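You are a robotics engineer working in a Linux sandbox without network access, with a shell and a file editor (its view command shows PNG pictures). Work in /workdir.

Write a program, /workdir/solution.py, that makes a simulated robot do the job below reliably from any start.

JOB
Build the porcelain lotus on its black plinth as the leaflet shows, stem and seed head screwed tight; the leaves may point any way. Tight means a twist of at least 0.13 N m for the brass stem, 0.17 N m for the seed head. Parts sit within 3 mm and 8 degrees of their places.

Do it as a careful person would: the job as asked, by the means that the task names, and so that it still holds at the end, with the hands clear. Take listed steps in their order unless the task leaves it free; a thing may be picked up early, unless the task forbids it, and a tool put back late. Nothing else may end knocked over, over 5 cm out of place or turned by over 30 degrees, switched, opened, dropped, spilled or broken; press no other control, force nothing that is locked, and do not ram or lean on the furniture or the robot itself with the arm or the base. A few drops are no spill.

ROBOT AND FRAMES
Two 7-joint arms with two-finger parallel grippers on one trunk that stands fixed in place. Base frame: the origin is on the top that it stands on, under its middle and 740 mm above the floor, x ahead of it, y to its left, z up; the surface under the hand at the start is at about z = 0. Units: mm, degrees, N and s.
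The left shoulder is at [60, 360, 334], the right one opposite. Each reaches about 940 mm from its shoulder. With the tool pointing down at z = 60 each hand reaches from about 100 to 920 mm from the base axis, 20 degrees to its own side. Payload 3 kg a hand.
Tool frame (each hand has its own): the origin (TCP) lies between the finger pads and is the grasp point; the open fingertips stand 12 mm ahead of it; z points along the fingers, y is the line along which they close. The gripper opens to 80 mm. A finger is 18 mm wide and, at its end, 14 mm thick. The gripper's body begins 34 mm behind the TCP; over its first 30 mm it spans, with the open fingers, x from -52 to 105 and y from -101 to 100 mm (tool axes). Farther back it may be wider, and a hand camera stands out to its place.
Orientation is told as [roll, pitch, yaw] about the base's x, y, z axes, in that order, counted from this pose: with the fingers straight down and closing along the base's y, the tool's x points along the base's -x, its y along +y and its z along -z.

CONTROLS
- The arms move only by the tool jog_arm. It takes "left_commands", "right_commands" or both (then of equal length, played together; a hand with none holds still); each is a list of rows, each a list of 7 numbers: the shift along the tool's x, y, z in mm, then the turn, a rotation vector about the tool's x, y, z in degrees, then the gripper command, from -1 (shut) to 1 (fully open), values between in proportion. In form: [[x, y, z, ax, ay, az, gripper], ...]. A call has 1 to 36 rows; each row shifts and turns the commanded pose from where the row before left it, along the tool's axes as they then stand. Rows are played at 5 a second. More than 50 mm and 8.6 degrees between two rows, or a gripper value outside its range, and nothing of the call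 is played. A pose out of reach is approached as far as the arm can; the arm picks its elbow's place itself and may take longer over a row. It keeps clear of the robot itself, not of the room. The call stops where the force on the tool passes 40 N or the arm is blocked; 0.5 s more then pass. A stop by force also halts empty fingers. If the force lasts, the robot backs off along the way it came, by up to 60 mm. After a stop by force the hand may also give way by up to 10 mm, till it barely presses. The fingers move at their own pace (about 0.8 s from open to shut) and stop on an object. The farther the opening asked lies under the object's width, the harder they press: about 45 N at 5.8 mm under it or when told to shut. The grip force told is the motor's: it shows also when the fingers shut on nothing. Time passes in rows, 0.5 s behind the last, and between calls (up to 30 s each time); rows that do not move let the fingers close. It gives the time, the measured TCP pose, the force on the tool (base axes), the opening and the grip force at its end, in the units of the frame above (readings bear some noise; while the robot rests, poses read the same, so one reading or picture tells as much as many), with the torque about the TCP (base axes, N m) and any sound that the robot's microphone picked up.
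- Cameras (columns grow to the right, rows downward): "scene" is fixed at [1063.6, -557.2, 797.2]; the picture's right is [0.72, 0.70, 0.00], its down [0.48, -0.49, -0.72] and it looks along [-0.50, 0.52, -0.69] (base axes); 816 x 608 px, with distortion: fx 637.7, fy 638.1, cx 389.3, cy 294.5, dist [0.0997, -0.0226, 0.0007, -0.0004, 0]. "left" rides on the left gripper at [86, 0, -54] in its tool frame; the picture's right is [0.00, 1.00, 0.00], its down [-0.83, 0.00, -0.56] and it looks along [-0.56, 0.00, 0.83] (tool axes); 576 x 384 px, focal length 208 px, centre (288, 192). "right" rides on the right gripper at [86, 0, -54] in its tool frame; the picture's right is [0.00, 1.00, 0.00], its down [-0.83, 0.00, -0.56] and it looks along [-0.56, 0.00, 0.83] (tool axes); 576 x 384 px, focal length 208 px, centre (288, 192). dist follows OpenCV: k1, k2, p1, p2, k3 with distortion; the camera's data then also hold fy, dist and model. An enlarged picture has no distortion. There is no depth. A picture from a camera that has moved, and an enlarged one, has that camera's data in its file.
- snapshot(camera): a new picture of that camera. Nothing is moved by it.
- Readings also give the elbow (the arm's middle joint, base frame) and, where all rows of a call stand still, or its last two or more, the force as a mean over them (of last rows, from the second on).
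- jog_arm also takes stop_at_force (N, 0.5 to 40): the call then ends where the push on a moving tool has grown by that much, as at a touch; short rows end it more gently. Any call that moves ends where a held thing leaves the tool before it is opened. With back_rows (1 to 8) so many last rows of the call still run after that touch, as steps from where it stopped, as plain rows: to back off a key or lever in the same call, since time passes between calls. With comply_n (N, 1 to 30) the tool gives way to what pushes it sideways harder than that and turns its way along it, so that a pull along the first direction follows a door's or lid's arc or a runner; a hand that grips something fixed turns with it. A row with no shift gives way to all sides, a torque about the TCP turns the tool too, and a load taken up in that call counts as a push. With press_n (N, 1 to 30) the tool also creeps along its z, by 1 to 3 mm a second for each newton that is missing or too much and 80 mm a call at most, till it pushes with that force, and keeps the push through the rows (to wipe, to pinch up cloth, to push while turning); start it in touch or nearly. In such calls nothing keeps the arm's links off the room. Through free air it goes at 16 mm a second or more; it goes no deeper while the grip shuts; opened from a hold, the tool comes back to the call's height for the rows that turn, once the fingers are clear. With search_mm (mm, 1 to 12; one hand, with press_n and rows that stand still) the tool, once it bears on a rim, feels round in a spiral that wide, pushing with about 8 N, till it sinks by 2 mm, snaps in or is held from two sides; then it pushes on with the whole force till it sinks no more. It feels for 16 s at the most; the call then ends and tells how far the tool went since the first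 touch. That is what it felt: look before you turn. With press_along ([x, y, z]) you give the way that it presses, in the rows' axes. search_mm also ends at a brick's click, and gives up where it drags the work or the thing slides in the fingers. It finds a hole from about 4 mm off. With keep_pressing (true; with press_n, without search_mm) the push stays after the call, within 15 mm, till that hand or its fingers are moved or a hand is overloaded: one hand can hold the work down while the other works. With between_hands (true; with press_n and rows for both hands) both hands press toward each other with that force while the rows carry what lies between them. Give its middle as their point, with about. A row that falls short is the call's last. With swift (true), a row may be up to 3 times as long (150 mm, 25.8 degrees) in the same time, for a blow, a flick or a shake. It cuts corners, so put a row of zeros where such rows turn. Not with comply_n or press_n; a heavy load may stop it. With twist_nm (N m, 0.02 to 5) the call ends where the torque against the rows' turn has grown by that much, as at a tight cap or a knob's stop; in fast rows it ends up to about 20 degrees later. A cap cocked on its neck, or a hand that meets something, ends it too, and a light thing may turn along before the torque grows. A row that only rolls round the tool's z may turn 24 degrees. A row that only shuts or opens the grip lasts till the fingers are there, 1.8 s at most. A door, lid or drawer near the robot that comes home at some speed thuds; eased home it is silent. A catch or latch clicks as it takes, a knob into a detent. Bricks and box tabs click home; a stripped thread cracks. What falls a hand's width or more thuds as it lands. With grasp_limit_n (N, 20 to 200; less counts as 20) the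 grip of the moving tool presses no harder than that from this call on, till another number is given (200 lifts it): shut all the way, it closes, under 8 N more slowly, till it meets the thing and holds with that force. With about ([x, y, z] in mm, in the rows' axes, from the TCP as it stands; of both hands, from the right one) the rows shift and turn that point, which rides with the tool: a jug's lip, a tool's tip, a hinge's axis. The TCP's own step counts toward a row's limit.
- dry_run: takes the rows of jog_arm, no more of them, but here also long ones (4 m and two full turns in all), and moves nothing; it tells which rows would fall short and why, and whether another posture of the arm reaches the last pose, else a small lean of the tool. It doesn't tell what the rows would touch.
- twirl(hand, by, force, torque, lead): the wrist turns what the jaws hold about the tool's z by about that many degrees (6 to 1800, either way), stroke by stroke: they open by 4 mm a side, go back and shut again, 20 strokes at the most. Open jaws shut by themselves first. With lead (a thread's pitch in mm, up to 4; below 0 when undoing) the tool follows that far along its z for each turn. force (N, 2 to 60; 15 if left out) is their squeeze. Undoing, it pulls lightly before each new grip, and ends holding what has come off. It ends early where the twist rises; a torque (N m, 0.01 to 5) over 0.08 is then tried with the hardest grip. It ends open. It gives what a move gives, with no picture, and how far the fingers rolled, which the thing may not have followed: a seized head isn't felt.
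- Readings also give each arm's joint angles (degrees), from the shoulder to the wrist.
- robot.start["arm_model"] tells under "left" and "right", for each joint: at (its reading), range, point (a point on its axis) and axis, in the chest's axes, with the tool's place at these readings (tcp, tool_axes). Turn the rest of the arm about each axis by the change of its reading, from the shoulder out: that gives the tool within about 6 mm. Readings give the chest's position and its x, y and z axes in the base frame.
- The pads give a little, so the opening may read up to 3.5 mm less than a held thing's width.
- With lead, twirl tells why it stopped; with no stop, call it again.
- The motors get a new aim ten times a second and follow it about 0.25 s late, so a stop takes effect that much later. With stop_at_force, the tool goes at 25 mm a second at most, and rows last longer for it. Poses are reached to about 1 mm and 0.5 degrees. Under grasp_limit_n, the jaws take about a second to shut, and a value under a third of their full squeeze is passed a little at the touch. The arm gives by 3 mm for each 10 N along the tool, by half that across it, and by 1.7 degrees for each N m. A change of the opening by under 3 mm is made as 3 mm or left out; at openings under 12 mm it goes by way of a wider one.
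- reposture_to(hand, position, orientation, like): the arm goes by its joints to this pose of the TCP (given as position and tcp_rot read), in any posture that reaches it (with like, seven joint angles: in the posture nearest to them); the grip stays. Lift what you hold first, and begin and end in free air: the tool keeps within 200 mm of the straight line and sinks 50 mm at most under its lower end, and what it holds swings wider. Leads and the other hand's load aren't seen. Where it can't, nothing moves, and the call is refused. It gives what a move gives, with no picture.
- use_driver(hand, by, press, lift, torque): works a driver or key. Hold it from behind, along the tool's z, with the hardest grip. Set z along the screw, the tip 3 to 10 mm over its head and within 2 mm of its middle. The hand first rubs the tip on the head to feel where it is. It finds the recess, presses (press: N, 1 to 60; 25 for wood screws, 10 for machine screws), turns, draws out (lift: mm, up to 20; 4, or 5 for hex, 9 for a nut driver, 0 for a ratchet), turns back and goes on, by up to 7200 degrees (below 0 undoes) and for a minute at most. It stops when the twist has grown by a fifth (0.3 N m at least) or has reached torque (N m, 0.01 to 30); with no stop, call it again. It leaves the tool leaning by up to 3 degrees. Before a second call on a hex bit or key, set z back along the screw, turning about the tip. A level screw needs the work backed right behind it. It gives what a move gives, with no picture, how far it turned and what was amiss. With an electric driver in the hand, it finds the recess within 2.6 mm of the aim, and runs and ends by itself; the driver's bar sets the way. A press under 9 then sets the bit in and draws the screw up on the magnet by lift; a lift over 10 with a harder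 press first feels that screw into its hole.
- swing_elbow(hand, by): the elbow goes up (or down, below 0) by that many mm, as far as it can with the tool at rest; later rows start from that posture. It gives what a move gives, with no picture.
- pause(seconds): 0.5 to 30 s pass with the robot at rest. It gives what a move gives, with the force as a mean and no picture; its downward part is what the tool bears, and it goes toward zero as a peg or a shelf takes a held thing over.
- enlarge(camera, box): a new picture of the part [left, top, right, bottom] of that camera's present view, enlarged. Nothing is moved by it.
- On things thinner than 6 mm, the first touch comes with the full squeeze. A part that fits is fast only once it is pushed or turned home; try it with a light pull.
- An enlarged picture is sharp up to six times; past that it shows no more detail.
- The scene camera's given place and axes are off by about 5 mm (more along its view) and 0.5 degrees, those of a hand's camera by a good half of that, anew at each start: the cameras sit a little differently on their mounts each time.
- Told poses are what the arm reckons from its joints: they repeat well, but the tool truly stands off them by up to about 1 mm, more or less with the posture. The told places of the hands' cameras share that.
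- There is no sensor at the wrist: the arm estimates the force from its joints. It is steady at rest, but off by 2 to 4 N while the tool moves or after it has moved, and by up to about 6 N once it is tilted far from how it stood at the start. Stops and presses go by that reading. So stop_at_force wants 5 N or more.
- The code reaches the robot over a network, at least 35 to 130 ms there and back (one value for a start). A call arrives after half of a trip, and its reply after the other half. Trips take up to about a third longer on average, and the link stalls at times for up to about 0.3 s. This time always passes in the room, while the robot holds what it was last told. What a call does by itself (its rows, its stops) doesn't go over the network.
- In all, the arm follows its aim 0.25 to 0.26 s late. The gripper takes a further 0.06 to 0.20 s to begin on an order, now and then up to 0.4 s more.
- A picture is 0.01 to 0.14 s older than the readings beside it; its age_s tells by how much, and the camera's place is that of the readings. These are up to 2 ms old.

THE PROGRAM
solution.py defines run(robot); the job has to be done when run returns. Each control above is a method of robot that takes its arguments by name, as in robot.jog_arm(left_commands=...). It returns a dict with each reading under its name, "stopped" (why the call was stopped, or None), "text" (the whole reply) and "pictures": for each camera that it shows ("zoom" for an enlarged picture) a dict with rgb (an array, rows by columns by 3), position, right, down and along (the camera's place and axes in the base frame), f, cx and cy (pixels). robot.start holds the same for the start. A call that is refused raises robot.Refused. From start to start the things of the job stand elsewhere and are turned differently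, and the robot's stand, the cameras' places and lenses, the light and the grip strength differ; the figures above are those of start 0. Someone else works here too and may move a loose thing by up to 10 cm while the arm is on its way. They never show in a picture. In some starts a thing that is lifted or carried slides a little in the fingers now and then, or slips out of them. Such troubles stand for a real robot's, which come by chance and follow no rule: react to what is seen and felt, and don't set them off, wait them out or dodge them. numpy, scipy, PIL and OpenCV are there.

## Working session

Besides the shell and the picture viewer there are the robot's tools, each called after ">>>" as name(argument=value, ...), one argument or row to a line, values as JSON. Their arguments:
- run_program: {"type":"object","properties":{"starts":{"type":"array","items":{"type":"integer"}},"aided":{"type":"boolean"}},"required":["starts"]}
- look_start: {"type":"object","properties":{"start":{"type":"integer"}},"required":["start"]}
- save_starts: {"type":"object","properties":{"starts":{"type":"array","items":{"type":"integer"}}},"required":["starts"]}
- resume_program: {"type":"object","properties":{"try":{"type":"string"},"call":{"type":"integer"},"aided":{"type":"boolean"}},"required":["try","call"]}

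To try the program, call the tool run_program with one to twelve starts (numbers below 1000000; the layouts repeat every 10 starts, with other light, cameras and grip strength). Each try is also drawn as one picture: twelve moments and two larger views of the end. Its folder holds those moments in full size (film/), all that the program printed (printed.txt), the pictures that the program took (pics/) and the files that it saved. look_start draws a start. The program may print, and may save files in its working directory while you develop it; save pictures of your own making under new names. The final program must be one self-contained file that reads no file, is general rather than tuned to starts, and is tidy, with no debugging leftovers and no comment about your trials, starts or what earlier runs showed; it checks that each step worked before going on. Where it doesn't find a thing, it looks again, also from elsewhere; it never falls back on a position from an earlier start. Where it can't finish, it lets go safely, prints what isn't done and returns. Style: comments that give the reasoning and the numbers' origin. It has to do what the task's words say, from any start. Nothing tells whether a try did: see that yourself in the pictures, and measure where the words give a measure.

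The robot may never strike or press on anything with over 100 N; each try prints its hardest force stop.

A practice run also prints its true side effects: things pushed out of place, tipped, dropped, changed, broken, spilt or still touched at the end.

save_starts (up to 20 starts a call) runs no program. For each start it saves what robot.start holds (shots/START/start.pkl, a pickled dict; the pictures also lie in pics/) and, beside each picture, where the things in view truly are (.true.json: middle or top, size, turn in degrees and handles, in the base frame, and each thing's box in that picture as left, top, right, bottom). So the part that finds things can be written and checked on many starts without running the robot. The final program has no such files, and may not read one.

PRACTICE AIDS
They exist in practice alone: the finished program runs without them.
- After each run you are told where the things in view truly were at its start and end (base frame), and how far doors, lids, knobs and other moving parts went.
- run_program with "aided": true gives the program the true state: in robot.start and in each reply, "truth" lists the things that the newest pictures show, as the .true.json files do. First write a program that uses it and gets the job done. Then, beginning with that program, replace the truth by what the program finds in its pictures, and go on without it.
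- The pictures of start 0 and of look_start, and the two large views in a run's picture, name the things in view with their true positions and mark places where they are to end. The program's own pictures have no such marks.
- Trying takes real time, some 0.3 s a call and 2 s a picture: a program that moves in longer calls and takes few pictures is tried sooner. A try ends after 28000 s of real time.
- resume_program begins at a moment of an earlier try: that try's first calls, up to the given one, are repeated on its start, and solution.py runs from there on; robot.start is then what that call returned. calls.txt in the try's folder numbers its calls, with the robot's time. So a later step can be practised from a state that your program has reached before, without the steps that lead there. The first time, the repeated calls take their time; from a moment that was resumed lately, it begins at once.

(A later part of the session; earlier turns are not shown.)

```bash
cd /workdir/work; cat src/parts.py
```

```text
# ---------------------------------------------------------------- the parts
# Sizes are in mm, measured on the parts. A part's origin is the middle of its underside, z runs
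# along its bore, and x points to a petal's tip or to the leaf's blade.

def hub(height):
    """An 18 mm hub with a 9 mm bore; both edges lie 1 mm down, under their chamfers."""
    return np.vstack([circle(4.5, height - 1), circle(9.0, height - 1, side=1)])


def barrel(height):
    """A hub that stands free, so that its whole outside shows."""
    return np.vstack([hub(height), circle(9, 1, cap=-1, side=1), circle(4.5, 1, cap=-1), flanks(9, 1, height - 1, 6)])


def petals(count, radius, height, inward, downward, breadth=1.0):
    """The rim from each tip toward the next notch; it falls inward and downward as a parabola."""
    s = np.linspace(0, 1, 9)
    r, z = radius - inward[0] * s - inward[1] * s ** 2, height - downward[0] * s - downward[1] * s ** 2
    angles = [(k + way * breadth * s / 2) * 2 * np.pi / count for k in range(count) for way in (1, -1)]
    return np.vstack([curve(np.column_stack([r * np.cos(a), r * np.sin(a), z]))[1:-1] for a in angles])


def blade(middle, radius):
    stalk = [line([10, y, 7], [middle - radius, y, 7], 5) for y in (-2.5, 2.5)]
    return np.vstack([circle(radius, 11.3, count=40, x=middle), *stalk])


def block(half, height):
    """Top edges (1 mm down, as they are rounded) and foot edges of a square block."""
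    return np.vstack([line(half * (heading(a) - heading(a + 90)) + z * UP,
                           half * (heading(a) + heading(a + 90)) + z * UP, 14, cap * UP, heading(a))
                      for a in (0, 90, 180, 270) for z, cap in ((height - 1, 1), (0.5, -1))])


def threaded_end(top, length):
    """An M8 end: its flat, the taper under it, and the thread down to where it stops."""
    return np.vstack([circle(3.3, top, count=16), circle(4.0, top - 2.5, count=16),
                      flanks(4.15, top - length + 2, top - 3, 4), circle(4.2, top - length, cap=-1, side=1, count=16)])


@dataclass(eq=False)
class Kind:
    name: str
    colour: tuple       # log(red / green), log(blue / green), log(green), less those of the table
    size: float         # radius of its patch of colour, seen from above
    reach: float        # how far it extends from its axis
    top: float          # its height
    shape: np.ndarray
    height: float = 0   # what it adds to the stack
    period: float = 0   # the turn that repeats its outline; 0 if it is round


STEM_LENGTH, PLINTH_TOP, STUD_TOP = 181.0, 30.0, 41.0
FOOT = np.vstack([circle(12, 16, side=1), circle(11.7, 0.5, cap=-1, side=1), flanks(12, 0, 16, 3)])
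TIP = np.vstack([threaded_end(STEM_LENGTH, 13.5), flanks(4.1, 135, STEM_LENGTH - 13, 8)])
STUD = threaded_end(STUD_TOP, STUD_TOP - PLINTH_TOP)
POD = np.vstack([circle(13.4, 26, side=1, count=32), circle(13.2, 13, cap=-1, side=1), flanks(13.2, 13, 25, 4),
                 circle(7.6, 0, cap=-1, side=1, count=16), circle(4.2, 0, cap=-1, count=12)])
SEEDS = np.vstack([circle(2.1, 26.9, count=8, x=x, y=y)
                   for x, y, _ in [0 * UP] + [7.85 * heading(k * 360 / 7) for k in range(7)]])

PLINTH = Kind('plinth', (-0.16, 0.25, -0.73), 55, 78, STUD_TOP, block(55, PLINTH_TOP), period=90)
STEM = Kind('stem', (0.2, -0.45, -0.7), 12, 12, STEM_LENGTH, np.vstack([FOOT, flanks(4.1, 20, 135, 16), TIP]), 16)
BEAD = Kind('bead', (-0.40, -0.15, -0.40), 9, 9, 18, barrel(18), 18)
LARGE_LEAF = Kind('large leaf', (-0.67, -0.04, -0.40), 38, 102, 14, np.vstack([hub(14), blade(64.3, 38.1)]), 14, 360)
SMALL_LEAF = Kind('small leaf', (-0.67, -0.04, -0.40), 27, 80, 14, np.vstack([hub(14), blade(53.2, 27.1)]), 14, 360)
LEAF_HUB = Kind("leaf's hub", LARGE_LEAF.colour, 9, 9, 14, barrel(14), 14)
SEPALS = Kind('sepal ring', (-0.32, -0.32, -0.16), 32, 36, 12,
              np.vstack([hub(12), petals(5, 35.7, 9.5, (2.6, 2.3), (0.4, 2.3), 0.62)]), 12, 72)
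WIDEST = Kind('widest ring', (-0.09, 0.20, 0.06), 56, 62, 43,
              np.vstack([hub(15), petals(8, 61.7, 42.8, (5.5, 4.1), (12.8, 9.6))]), 15, 45)
WIDE = Kind('wide ring', (0.06, 0.24, -0.12), 47, 52, 39,
            np.vstack([hub(15), petals(8, 51.9, 38.6, (4.6, 3.2), (12.2, 8.7))]), 15, 45)
NARROW = Kind('narrow ring', (0.30, 0.35, -0.56), 38, 41, 32,
              np.vstack([hub(15), petals(7, 40.8, 31.6, (3.6, 1.8), (9.3, 7.4))]), 15, 360 / 7)
SMALLEST = Kind('smallest ring', (0.62, 0.52, -1.17), 27, 29, 24,
                np.vstack([hub(15), petals(6, 28.9, 23.8, (2.5, 0.4), (6.3, 5.4))]), 15, 60)
SEED_HEAD = Kind('seed head', (-0.02, -0.66, 0.03), 13, 14, 26, np.vstack([POD, SEEDS]), 26, 360 / 7)
LEAVES, RINGS = (LARGE_LEAF, SMALL_LEAF), (WIDEST, WIDE, NARROW, SMALLEST)
KINDS = (PLINTH, STEM, BEAD, *LEAVES, SEPALS, *RINGS, SEED_HEAD)

WOODS = [(0, 0, 0), (0.06, 0.04, -0.5), (0.08, 0.0, -1.1), (0.22, -0.14, -0.35)]    # table, board, shade, floor
PALETTE = WOODS + sorted({kind.colour for kind in KINDS})
BOARD = 10.0                                                                         # the boards' thickness
TOPS = np.float32([0, BOARD, 0, 0] + [max(BOARD + kind.top * (kind is not STEM) for kind in KINDS if kind.colour == colour)
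                                      for colour in PALETTE[len(WOODS):]])
GREENS = [PALETTE.index(kind.colour) for kind in (BEAD, LARGE_LEAF, SEPALS)]


@dataclass
class Part:
    kind: Kind
    place: np.ndarray
    axes: np.ndarray

    @property
    def tilt(self):
        return np.degrees(np.arccos(np.clip(self.axes[2, 2], -1, 1)))

    @property
    def yaw(self):
        a = self.axes
        return np.degrees(np.arctan2(a[1, 0] - a[0, 1], a[0, 0] + a[1, 1]))

    @property
    def points(self):
        return self.place + self.kind.shape[:, :3] @ self.axes.T

    def at(self, z):
        return self.place + z * self.axes[:, 2]

    def reversed(self):
        """End for end, which to a bead is all the same."""
        return Part(self.kind, self.at(self.kind.top), self.axes @ turn([1, 0, 0], 180))

    def moved(self, p, R):
        return Part(self.kind, p + R @ self.place, R @ self.axes)

    def seen_from(self, p, R):
        return self.moved(-R.T @ p, R.T)

    def score(self, views):
        return scores(self.kind.shape, views, self.place[None], self.axes[None], 0.3)[0]


# ---------------------------------------------------------------- finding them

LEVEL, FLAT = np.eye(3)[None], np.eye(3)[:2]      # the one upright pose; the two level directions


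def grid(*axes):
    return np.stack(np.meshgrid(*axes, indexing='ij'), -1).reshape(-1, len(axes)).astype(float)


def steps(limit, step):
    return np.arange(-limit, limit + step / 2, step)


def log_colour(rgb):
    red, green, blue = np.moveaxis(np.log(rgb + 4), -1, 0)
    return np.stack([red - green, blue - green, green], -1)


def table_colour(view):
    """The bare table is the brighter half of what lies in front of the robot. Colours are told
    against it, which takes out the light's strength and the camera's cast."""
    pixels = view.project(grid(np.arange(330, 690, 8), steps(550, 8), [0]))
    colours = log_colour(view.sample(view.rgb, pixels[view.inside(pixels) & (pixels[:, 1] < FINGER_ROW)]))
    return np.median(colours[colours[:, 2] > np.percentile(colours[:, 2], 55)], axis=0)


def classify(colours):
    """Index of the nearest colour of the palette; brightness counts little, as shade changes it."""
    weights = np.float32([1, 1, 0.25])
    palette = np.float32(PALETTE) * weights
    return ((palette ** 2).sum(1) - 2 * (colours * weights) @ palette.T).argmin(-1)


def share(mask, inner, outer):
    """How much of the ring between these radii (mm) is filled, on a map of 2 mm cells."""
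    r = np.hypot(*np.meshgrid(*[steps(2 * int(outer / 2), 2)] * 2))
    kernel = np.float32((r >= inner) & (r <= outer))
    return cv2.filter2D(np.float32(mask), -1, kernel / kernel.sum())


FINGER_ROW = 244        # the open fingers begin below this row of a hand camera's whole picture


class Survey:
    """A whole picture, sorted by colour: where parts may lie, and what is in a hand's way."""

    def __init__(self, view):
        self.view, self.table = view, table_colour(view)
        self.labels = np.uint8(classify(log_colour(view.rgb) - self.table))
        self.labels[FINGER_ROW:] = 0
        self.leaflet = self.blank_leaflet()
        xs, ys = np.arange(120, 780, 2), view.eye[1] + steps(420, 2)
        self.cells = grid(xs, ys, [20]).reshape(len(xs), len(ys), 3)        # at a part's mid height

    def blank_leaflet(self):
        """The leaflet is the long white patch that runs out of the picture's top. Its drawings
        would pass for parts, so it is blanked. Gives points of its foot."""
        white = cv2.morphologyEx(np.uint8(self.labels == PALETTE.index(WIDEST.colour)), cv2.MORPH_CLOSE, np.ones((3, 3)))
        for outline in cv2.findContours(white, cv2.RETR_EXTERNAL, cv2.CHAIN_APPROX_SIMPLE)[0]:
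            rim = self.view.onto(outline[:, 0], 0)
            if outline[:, 0, 1].min() == 0 and np.ptp(rim[:, 1]) > 190:
                cv2.fillConvexPoly(self.labels, cv2.convexHull(outline), 0)
                return rim[rim[:, 0] > rim[:, 0].max() - 40]

    def look_up(self, image, points):
        return cv2.remap(image, np.float32(self.view.project(points)), None, cv2.INTER_NEAREST)

    def spots(self, kind):
        """Merit and place of where such a part may be: a disc of its size full of its colour,
        with little of that colour around it."""
        if kind is STEM:
            return self.rods()
        own = np.float32(self.labels == PALETTE.index(kind.colour))
        like = np.float32(np.isin(self.labels, GREENS)) if kind is BEAD else own
        merit = (share(self.look_up((own + like) / 2, self.cells), 0, kind.size)
                 - share(self.look_up(like, self.cells), kind.size + 4, 1.2 * kind.size + 8))
        return [(merit[at], self.cells[at][None]) for at in self.peaks(merit, max(kind.size, 16))]

    def rods(self):
        """Merit and ends of thin brass lines as long as the stem, upright or lying."""
        own = np.float32(self.labels == PALETTE.index(STEM.colour))
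        lines = [(70 * UP, UP)] + [(-8 * UP, heading(a)) for a in range(0, 180, 6)]        # middle, direction
        filled = [np.mean([self.look_up(own, self.cells + middle + t * way) for t in steps(84, 21)], axis=0)
                  for middle, way in lines]
        merits = np.array([share(line, 0, 2) - share(line, 12, 16) for line in filled])
        merits[0] *= 1.3        # seen from aside, an upright line also passes for a lying one
        found = []
        for at in self.peaks(merits.max(0), 60):
            middle, way = lines[merits[:, at[0], at[1]].argmax()]
            found.append((merits.max(0)[at], self.cells[at] + middle + np.outer([-90, 90], way)))
        return found

    def peaks(self, merit, apart):
        merit, found = merit.copy(), []
        while merit.max() > 0.25 and len(found) < 5:
            found.append(np.unravel_index(merit.argmax(), merit.shape))
            merit[np.linalg.norm(self.cells - self.cells[found[-1]], axis=-1) < apart] = 0
        return found

    def crowding(self, points, target):
        """For each row of points, how deep they reach into things other than the target. A point
        can be inside a thing only if it shows on its patch of colour and lies under its top."""
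        tops = cv2.medianBlur(TOPS[self.labels], 3)
        outline = self.view.project(np.vstack([target.points, target.points * [1, 1, 0] + BOARD * UP]))
        own = cv2.fillConvexPoly(np.zeros_like(self.labels), cv2.convexHull(np.int32(outline)), 1)
        tops[cv2.dilate(own, np.ones((5, 5))) > 0] = 0
        depth = sum(weight * np.maximum(self.look_up(cv2.dilate(tops, np.ones((size, size))), points) - points[..., 2], 0)
                    for size, weight in ((3, 1.0), (11, 0.1)))      # touching counts more than coming close
        if self.leaflet is not None:                                 # it leans back at 55 degrees
            x, y, z = np.moveaxis(points, -1, 0)
            beside = np.maximum(self.leaflet[:, 1].min() - y, y - self.leaflet[:, 1].max())
            depth += (beside < 15) * np.maximum(1.45 * (self.leaflet[:, 0].max() + 15 - x) - z, 0)
        return depth.sum(-1)


def best_pose(shape, views, places, turns, slack):
    """The best of these poses; places and turns are paired as numpy broadcasts them."""
    places, turns = np.broadcast_arrays(np.asarray(places)[..., None], turns)
    places, turns = places[..., 0].reshape(-1, 3), turns.reshape(-1, 3, 3)
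    best = np.concatenate([scores(shape, views, places[i:i + 2000], turns[i:i + 2000], slack)
                           for i in range(0, len(places), 2000)]).argmax()
    return places[best], turns[best]


def leanings(limit, step):
    """Rotations that lean the z axis every way, by up to `limit` degrees."""
    leans = grid(steps(limit, step), steps(limit, step), [0])
    return turn(leans[np.linalg.norm(leans, axis=1) <= limit + 1], 1)


def spins(period, step):
    return turn(grid([0], [0], np.arange(0, max(period, 1), step)), 1)


def dark_spots(view, near, within):
    """Pixels that may be a hub's bore: much darker than the ring around them."""
    scale, grey = view.pixels_per_mm(near), view.even.sum(2)
    depth = cv2.GaussianBlur(grey, (0, 0), 6 * scale) / (cv2.GaussianBlur(grey, (0, 0), 2 * scale) + 0.15)
    rows, columns = np.nonzero((depth == cv2.dilate(depth, np.ones((15, 15)))) & (depth > 1.15))
    spots = np.column_stack([columns, rows])[np.argsort(-depth[rows, columns])]
    return spots[np.linalg.norm(spots - view.project(near), axis=1) < within * scale][:4]


def patch_middle(kind, views, near, table):
    """The middle of a small part, from its patch of colour in two views. Their told places
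    disagree by a millimetre or two, too much for so small a thing, so they are moved to agree."""
    rays = {}
    for view in views:
        labels = classify(log_colour(cv2.blur(view.rgb, (5, 5))) - table)
        patch = np.isin(labels, GREENS if kind is BEAD else PALETTE.index(kind.colour))
        outlines = cv2.findContours(np.uint8(patch), cv2.RETR_EXTERNAL, cv2.CHAIN_APPROX_SIMPLE)[0]
        least = (0.7 * kind.size * view.pixels_per_mm(near)) ** 2
        middles = [np.array([m['m10'], m['m01']]) / m['m00']
                   for m in (cv2.moments(cv2.convexHull(o)) for o in outlines) if m['m00'] > least]
        if middles:
            ray = view.onto(min(middles, key=lambda m: np.linalg.norm(m - view.project(near))), 0) - view.eye
            rays[view] = np.eye(3) - np.outer(ray, ray) / (ray @ ray)       # takes out what runs along the ray
    middle = np.linalg.solve(sum(rays.values(), 1e-3 * np.eye(3)),
                             sum((across @ view.eye for view, across in rays.items()), 1e-3 * near))
    for view, across in rays.items():
        view.eye[0] += np.clip(across @ (middle - view.eye), -1.5, 1.5)[0] * (kind is BEAD)
    return middle


def first_guesses(kind, views, spot, table):
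    """Rough poses of a loose part near this spot."""
    near = spot.mean(0)
    if kind is STEM and np.ptp(spot[:, 2]) > 0:
        places = near * [1, 1, 0] + grid(steps(18, 1.5), steps(18, 1.5), [0, BOARD, PLINTH_TOP])
        yield best_pose(kind.shape, views, places, LEVEL, 1)
    elif kind is STEM:
        for foot, tip in (spot, spot[::-1]):
            axes, turns = righting(UP, tip - foot), righting(UP, tip - foot) @ leanings(12, 3)
            middles = near + grid(steps(6, 3), steps(6, 3), steps(24, 4)) @ axes.T
            yield best_pose(kind.shape[::2], views, middles[:, None] - 90 * turns[:, :, 2], turns, 2)
    elif kind is SEED_HEAD:
        places = patch_middle(kind, views, near, table) - 24 * UP + grid(steps(3, 1), steps(3, 1), steps(6, 3))
        place, _ = best_pose(POD, views, places, LEVEL, 1)
        yield best_pose(kind.shape, views, place, spins(kind.period, 5), 1)
    elif kind is BEAD:
        middles = patch_middle(kind, views, near, table) * [1, 1, 0] + grid(steps(3, 1), steps(3, 1), [9, BOARD + 9])
        for turns in (LEVEL, spins(180, 7.5) @ turn([0, 1, 0], 90)):         # standing, lying
            yield best_pose(kind.shape, views, middles[:, None] - 9 * turns[:, :, 2], turns, 1)
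    else:
        for pixel in dark_spots(views[0], near, kind.reach - kind.size + 25):
            top, _ = best_pose(hub(0), views, views[0].onto(pixel, np.arange(8.0, 70.0, 2.0)), LEVEL, 1.5)
            top, _ = refine(hub(0), views, top, np.eye(3), np.eye(3), reaches=(2, 1.5, 1))
            if scores(hub(0), views, top[None], LEVEL, 0.5)[0] > 0.3:
                turns = (leanings(27, 9 if kind in LEAVES else 4.5)[:, None] @ spins(kind.period, 3)).reshape(-1, 3, 3)
                yield best_pose(kind.shape[::2], views, top - kind.height * turns[:, :, 2], turns, 2)


def colour_fits(part, view, table):
    """Whether the part has its kind's colour. The hubs of the leaves and of the sepal ring look
    much like beads, so a bead must also stand clear of other green."""
    kind = part.kind
    pixels = trace(kind.shape, view, part.place[None], part.axes[None])[0][0]
    middle = view.project(part.at(9)) if kind is BEAD else pixels.mean(0)
    colours = log_colour(view.sample(view.rgb, middle + 0.85 * (pixels - middle))) - table
    seen = PALETTE[classify(np.median(colours, axis=0))]
    if kind is not BEAD:
        return kind is STEM or seen == kind.colour
    around = part.at(9) + 20 * np.array([heading(a) for a in range(0, 360, 10)])
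    green = np.isin(classify(log_colour(view.sample(view.rgb, view.project(around))) - table), GREENS)
    return seen in (BEAD.colour, SEPALS.colour) and green.mean() < 0.4


def fitted(kind, views, place, axes):
    """The part, fitted freely from this rough pose."""
    return Part(kind, *refine(kind.shape, views, place, axes, np.eye(3), axes.T[:3 if kind.period else 2]))


def rested(part, views):
    """The free fit scatters by 3 mm in height and some degrees in tilt. So the part is taken to
    stand or lie flat on the table or on a board, unless that fits clearly worse."""
    kind, lying = part.kind, part.tilt > 45
    slope = -0.046 * (kind is STEM)         # from its foot down to its tip
    axes = righting(part.axes[:, 2], part.axes[:, 2] * [1, 1, 0] + slope * UP if lying else UP) @ part.axes
    place = part.at(kind.height) - kind.height * axes[:, 2]
    for z in np.array([0, BOARD, PLINTH_TOP]) + kind.size * lying:
        if abs(place[2] - z) < 4.5:
            place[2] = z
    flat = Part(kind, *refine(kind.shape, views, place, axes, FLAT, UP if kind.period or lying else ()))
    slight = np.linalg.norm(axes[:, 2] - part.axes[:, 2]) * max(kind.reach, kind.top) < 3.5
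    return flat if slight or flat.score(views) > part.score(views) - 0.05 else part


def recognise(kind, views, spot, table):
    """Score and pose of such a part near this spot, from two enlarged views."""
    parts = [rested(fitted(kind, views, *guess), views) for guess in first_guesses(kind, views, spot, table)]
    found = [(part.score(views), part) for part in parts if colour_fits(part, views[0], table)]
    return max(found, key=lambda pair: pair[0], default=(0, None))


def from_near_by(view, part):
    """The part in a close, slanting view. Only this tells for sure which way a small one lies."""
    kind, lying = part.kind, part.tilt > 60
    open_to_doubt = lying and kind is not STEM
    turns = spins(360 * open_to_doubt, 7.5) @ part.axes
    middles = part.at(kind.top / 2) + grid(steps(4, 1), steps(4, 1), steps(BOARD * open_to_doubt, BOARD))
    guess = best_pose(kind.shape, [view], middles[:, None] - kind.top / 2 * turns[:, :, 2], turns, 1)
    return Part(kind, *refine(kind.shape, [view], *guess, FLAT, UP if kind.period or lying else ()))


def part_in_hand(view, was, p, R):
    """A held part, which can slide along the pads and swing about the line between them. Tilted
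    the other way a round top looks much the same, so the old pose competes with the search."""
    slides = grid(steps(6, 1.5), [0], steps(6, 1.5)) @ R.T
    swings = turn(np.outer(steps(30, 60 / (was.kind.reach + 9)), R[:, 1]), 1)
    found = best_pose(was.kind.shape[::2], [view], p + swings @ (was.place - p) + slides[:, None], swings @ was.axes, 1.2)
    return max((fitted(was.kind, [view], *guess) for guess in ((was.place, was.axes), found)), key=lambda part: part.score([view]))


def stem_in_hand(view, was, p, R):
    """The held stem. Along the fingers it lies in the pads' groove; across them it may lie anywhere.
    The camera tells its slide only to 3 mm, so a smaller change than twice that is not believed."""
    length, swings = (p - was.place) @ was.axes[:, 2], turn(np.outer(steps(8, 0.4), R[:, 1]), 1) @ was.axes
    across = abs(was.axes[:, 2] @ R[:, 2]) < 0.5
    pivot = was.at(length) if across else p
    places = pivot - (length + np.arange(-9, 33.0))[:, None, None] * swings[:, :, 2]
    slid = np.linalg.norm(best_pose(STEM.shape[::2], [view], places, swings, 1.2)[0] - pivot)
    length = slid if abs(slid - length) > 6 else length
    shape = STEM.shape - length * np.eye(13)[2]         # with its origin between the pads
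    pivots = pivot + np.outer(steps(4 * across, 1), R[:, 2])[:, None]
    pivot, axes = refine(shape, [view], *best_pose(shape, [view], pivots, swings, 1), R[:, 2] if across else (), was.axes.T[:2])
    return Part(STEM, pivot - length * axes[:, 2], axes)
```

```bash
cd /workdir/work; cat src/dev.py lib.py dat.py show.py jl2.py; ls ../runs; ls ../runs/019_start43
```

```text
# ---- development logging
import pickle, functools, traceback, time as _time
_LOG, _TXT, _CTX = [], open('log.txt', 'w'), ['']
np.set_printoptions(suppress=True, precision=2, linewidth=200)
_NAMES = {"leaf's hub": 'leaf', 'plinth': 'plinth', 'stem': 'brass', 'bead': 'bead', 'large leaf': 'large', 'small leaf': 'small lotus', 'sepal ring': 'sepal', 'widest ring': 'widest',
          'wide ring': 'wide p', 'narrow ring': 'narrow', 'smallest ring': 'smallest', 'seed head': 'seed'}
_ST = dict(clock=0, truth=None)
def note(*a):
    print(f"[{_ST['clock']:6.1f}]", *a, file=_TXT, flush=True)
def _ps(p): return f'{p.kind.name} {p.place} ax {np.degrees(p.axes[:, 2])} yaw {p.yaw:.1f}'
def _tr(kind, near):
    T = [t for t in _ST['truth'] or [] if _NAMES[kind.name] in t['name']]
    if not T: return ''
    t = min(T, key=lambda t: np.linalg.norm(np.array(t['centre']) - near)); return f"TRUE {t['centre']} yaw {t['yaw']} tilt {t['tilt']}"
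class _Spy:
    def __init__(s, robot): s._r = robot
    def __getattr__(s, n):
        f = getattr(s._r, n)
        if n in ('start', 'Refused'): return f
        def g(**k):
            r = f(**k)
            _ST['clock'] = r.get('clock', _ST['clock'])
            if r.get('truth'): _ST['truth'] = r['truth']
            if n == 'jog_arm':
                h = 'left' if 'left_commands' in k else 'right'
                snd = [l for l in r['text'].split('\n') if 'sound' in l.lower()]
                _LOG.append(dict(tag='jog', ctx=_CTX[-1], hand=h, clock=r['clock'], rows=k[h + '_commands'], opts={a: b for a, b in k.items() if 'commands' not in a},
                                 r={a: b for a, b in r.items() if a not in ('pictures', 'truth')}))
                if r['stopped'] or snd or 'short' in r['text']: note('   jog', _CTX[-1], h, (r['stopped'] or '')[:60], snd, [l[:90] for l in r['text'].split('\n') if 'short' in l], r[h + '_position'], r[h + '_force'], r[h + '_width'])
            return r
        return g
def _wrap(owner, name, after=None):
    f = owner[name] if isinstance(owner, dict) else getattr(owner, name)
    @functools.wraps(f)
    def g(*a, **k):
        _CTX.append(name)
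        try:
            r = f(*a, **k)
        except Setback as e:
            if not hasattr(e, 'told'): e.told = note('SETBACK in', name, e)
            raise
        finally:
            _CTX.pop()
        if after: after(r, *a, **k)
        return r
    owner.__setitem__(name, g) if isinstance(owner, dict) else setattr(owner, name, g)
def _pic(pic, hand, box=None):
    d = {k: v for k, v in pic.items() if k != 'rgb'}; d['png'] = cv2.imencode('.jpg', pic['rgb'], [1, 96, cv2.IMWRITE_JPEG_SAMPLING_FACTOR, cv2.IMWRITE_JPEG_SAMPLING_FACTOR_444])[1]
    _ST['n'] = _ST.get('n', -1) + 1
    _LOG.append(dict(tag='pic', n=_ST['n'], ctx='/'.join(_CTX[1:]), hand=hand.name, p=hand.p.copy(), R=hand.R.copy(), width=hand.width, mount=hand.mount, pic=d, truth=_ST['truth'], clock=_ST['clock'],
                     held=hand.held and (hand.held.kind.name, hand.held.place.copy(), hand.held.axes.copy()), step=_ST.get('step')))
_wrap(Hand, 'picture', _pic)
_wrap(Hand, 'calibrate', lambda r, h: note('mount', h.name, h.mount))
_score = Part.score
def _sc(p, views):
    s = _score(p, views); _ST['score'] = s
    if _CTX[-1] not in ('recognise', 'part_in_hand'): note(f"  #{_ST['n']} {_CTX[-1]} {s:.2f}", _ps(p), _tr(p.kind, p.place))
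    return s
Part.score = _sc
_wrap(globals(), 'recognise', lambda r, kind, views, near, table: note(f"  #{_ST['n']} recognise {kind.name} at {near.mean(0)} {r[0]:.2f}", r[1] and _ps(r[1]), _tr(kind, near.mean(0))))
_wrap(globals(), 'part_in_hand')
_wrap(Hand, 'look_in_hand', lambda r, h: note('    held', _ps(h.held), 'w', h.width))
_wrap(Lotus, 'choose_grasp', lambda r, s, h, *a: note('  grasp', h.name, r[0], h.split(r[1])))
_wrap(Lotus, 'pick_up', lambda r, s, h, *a: note('    picked', _ps(h.held), 'w', h.width, h.reply[h.name + '_grasp_force']))
_wrap(Lotus, 'sight_post', lambda r, s, h: note(f"  #{_ST['n']} post", r, 'plinth', s.plinth.place))
_wrap(Lotus, 'thread', lambda r, s, h: note('  threaded base', h.held.moved(h.p, h.R).place, 'lowest', round(s.lowest_base(h), 1), 'tcp', h.p, h.split(h.R), h.reply[h.name + '_force']))
def _tq(r, h, *a):
    note('    turn', h.name, round(a[-2] if len(a) > 2 else a[-1] if np.ndim(a[0]) else a[0]), 'T', h.reply[h.name + '_ft_torque'], 'F', h.reply[h.name + '_force'], h.reply[h.name + '_grasp_force'], h.width, h.p)
_wrap(Hand, 'swivel', _tq); _wrap(Arm, 'roll', lambda r, h, *a: a[0] > 0 and _tq(r, h, *a))
_wrap(Lotus, 'hold_plinth', lambda r, s, h: note('  hold', h.name, h.p, h.reply[h.name + '_force']))
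_wrap(Lotus, 'feel_foot', lambda r, s, h: note('    felt', _ps(h.held)))
for _n in ('find', 'find_plinth', 'fit_plinth', 'inspect', 'screw', 'tighten_foot', 'tighten_head', 'put_back', 'clear_hands', 'approach', 'line_up'): _wrap(Lotus, _n)
for _n in ('survey', 'let_go', 'look_at'): _wrap(Hand, _n)
_add = Lotus.add
def _add2(s, kind, *a):
    pickle.dump(_LOG, open('log.pkl', 'wb'))
    _ST['step'] = (len(s.stack), kind.name); note('==', len(s.stack), kind.name, 'elbows', [h.reply[h.name + '_elbow'] for h in s.hands]); return _add(s, kind, *a)
Lotus.add = _add2
def _all(tag):
    note('ALL', tag, ' '.join(f"{t['name'][:10].replace(' ', '_')}:{t['centre'][2]:.0f}/{t['yaw']:.0f}/{t['tilt']}" for t in _ST['truth'] or [] if abs(t['centre'][1]) < 130 and 'leaflet' not in t['name']))
_wrap(Lotus, 'side_view', lambda r, s, h, k: _all('inspect'))
_wrap(Lotus, 'stroke', lambda r, s, *a: s.stack and _all('stroke'))
_run = run
def run(robot):
    try:
        _run(_Spy(robot))
        note('END')
    except Exception:
        note(traceback.format_exc()); print(traceback.format_exc()[-600:])
    finally:
        pickle.dump(_LOG, open('log.pkl', 'wb'))
import sys,os; sys.path.insert(0,'/workdir/work')
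from dat import *; from mont import mont
def use(*names,g=None):
    g=g if g is not None else sys._getframe(1).f_globals
    for n in names: exec(compile(open(f'/workdir/work/src/{n}.py').read(),n,'exec'),g)
def draw(g,view,shape,p,R,crop=None,im=None,col=(0,255,0)):
    im=np.ascontiguousarray(np.uint8(view.rgb)[...,::-1]) if im is None else im
    px,n,f=g['trace'](shape,view,p[None],R[None])
    for u,ok in zip(px[0],f[0]):
        if ok and abs(u).max()<3000: cv2.circle(im,tuple(np.int32(u*16)),16,col,-1,cv2.LINE_AA,4)
    if crop:
        c=px[0].mean(0); h=int(max(np.ptp(px[0],axis=0).max()*.5*crop,20)); im=cv2.getRectSubPix(im,(2*h,2*h),(float(c[0]),float(c[1])))
    return im
import pickle,cv2,numpy as np,glob
def load(run,s):
    L=pickle.load(open(f'/workdir/runs/{run:03d}_start{s}/log.pkl','rb'))
    for e in L:
        if 'pic' in e: e['pic']['rgb']=cv2.imdecode(e['pic']['png'],1)
    return L
def bgr(e,txt=None):
    im=np.ascontiguousarray(e['pic']['rgb'][...,::-1])
    if txt is not None: cv2.putText(im,txt,(4,18),0,.6,(0,255,255),1)
    return im
def pics(run,s):
    P=[e for e in pickle.load(open(f'/workdir/runs/{run:03d}_start{s}/log.pkl','rb')) if e['tag']=='pic']
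    for e in P: e['pic']['rgb']=cv2.imdecode(e['pic']['png'],1)
    return P
def jogs(run,s): return [e for e in pickle.load(open(f'/workdir/runs/{run:03d}_start{s}/log.pkl','rb')) if e['tag']=='jog']
from lib import *
run,s=int(sys.argv[1]),int(sys.argv[2]); P=pics(run,s); ns=[int(a) for a in sys.argv[3:]]
mont([bgr(P[n],f"{n} {P[n]['ctx'].split('/')[-1]}") for n in ns],'a.png',min(len(ns),4) if len(ns)!=6 else 3,400 if len(ns)>6 else 480)
import sys; from dat import *
run,s,t0,t1=int(sys.argv[1]),int(sys.argv[2]),float(sys.argv[3]),float(sys.argv[4])
np.set_printoptions(suppress=True, precision=1, linewidth=200)
for e in jogs(run,s):
    if t0<=e['clock']<=t1:
        h=e['hand'];r=e['r']; rows=np.array(e['rows'])
        print(f"{e['clock']:6.1f}",e['ctx'][:8],h[0],rows[:,:6].sum(0)[[2,5]],'R',r['right_position'],round(r['right_tcp_rot'][2]),r['right_force'],r['right_width'],'L',r['left_position'],r['left_force'],r['left_elbow'] if len(sys.argv)>5 else '')
002_start3
003_start4
004_start4
005_start4
006_start4
007_start4
008_start4
009_start4
010_start4
011_start4
012_start4
013_start0
013_start1
013_start2
013_start3
014_start20
014_start21
014_start22
014_start23
014_start24
014_start25
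014_start26
014_start27
014_start28
014_start29
015_start30
015_start33
016_start21
016_start24
016_start27
016_start30
016_start33
017_start8
018_start40
018_start43
019_start40
019_start41
019_start42
019_start43
019_start44
019_start46
019_start47
019_start48
calls.txt
film
film.png
log.pkl
log.txt
pics
printed.txt
solution.py
```

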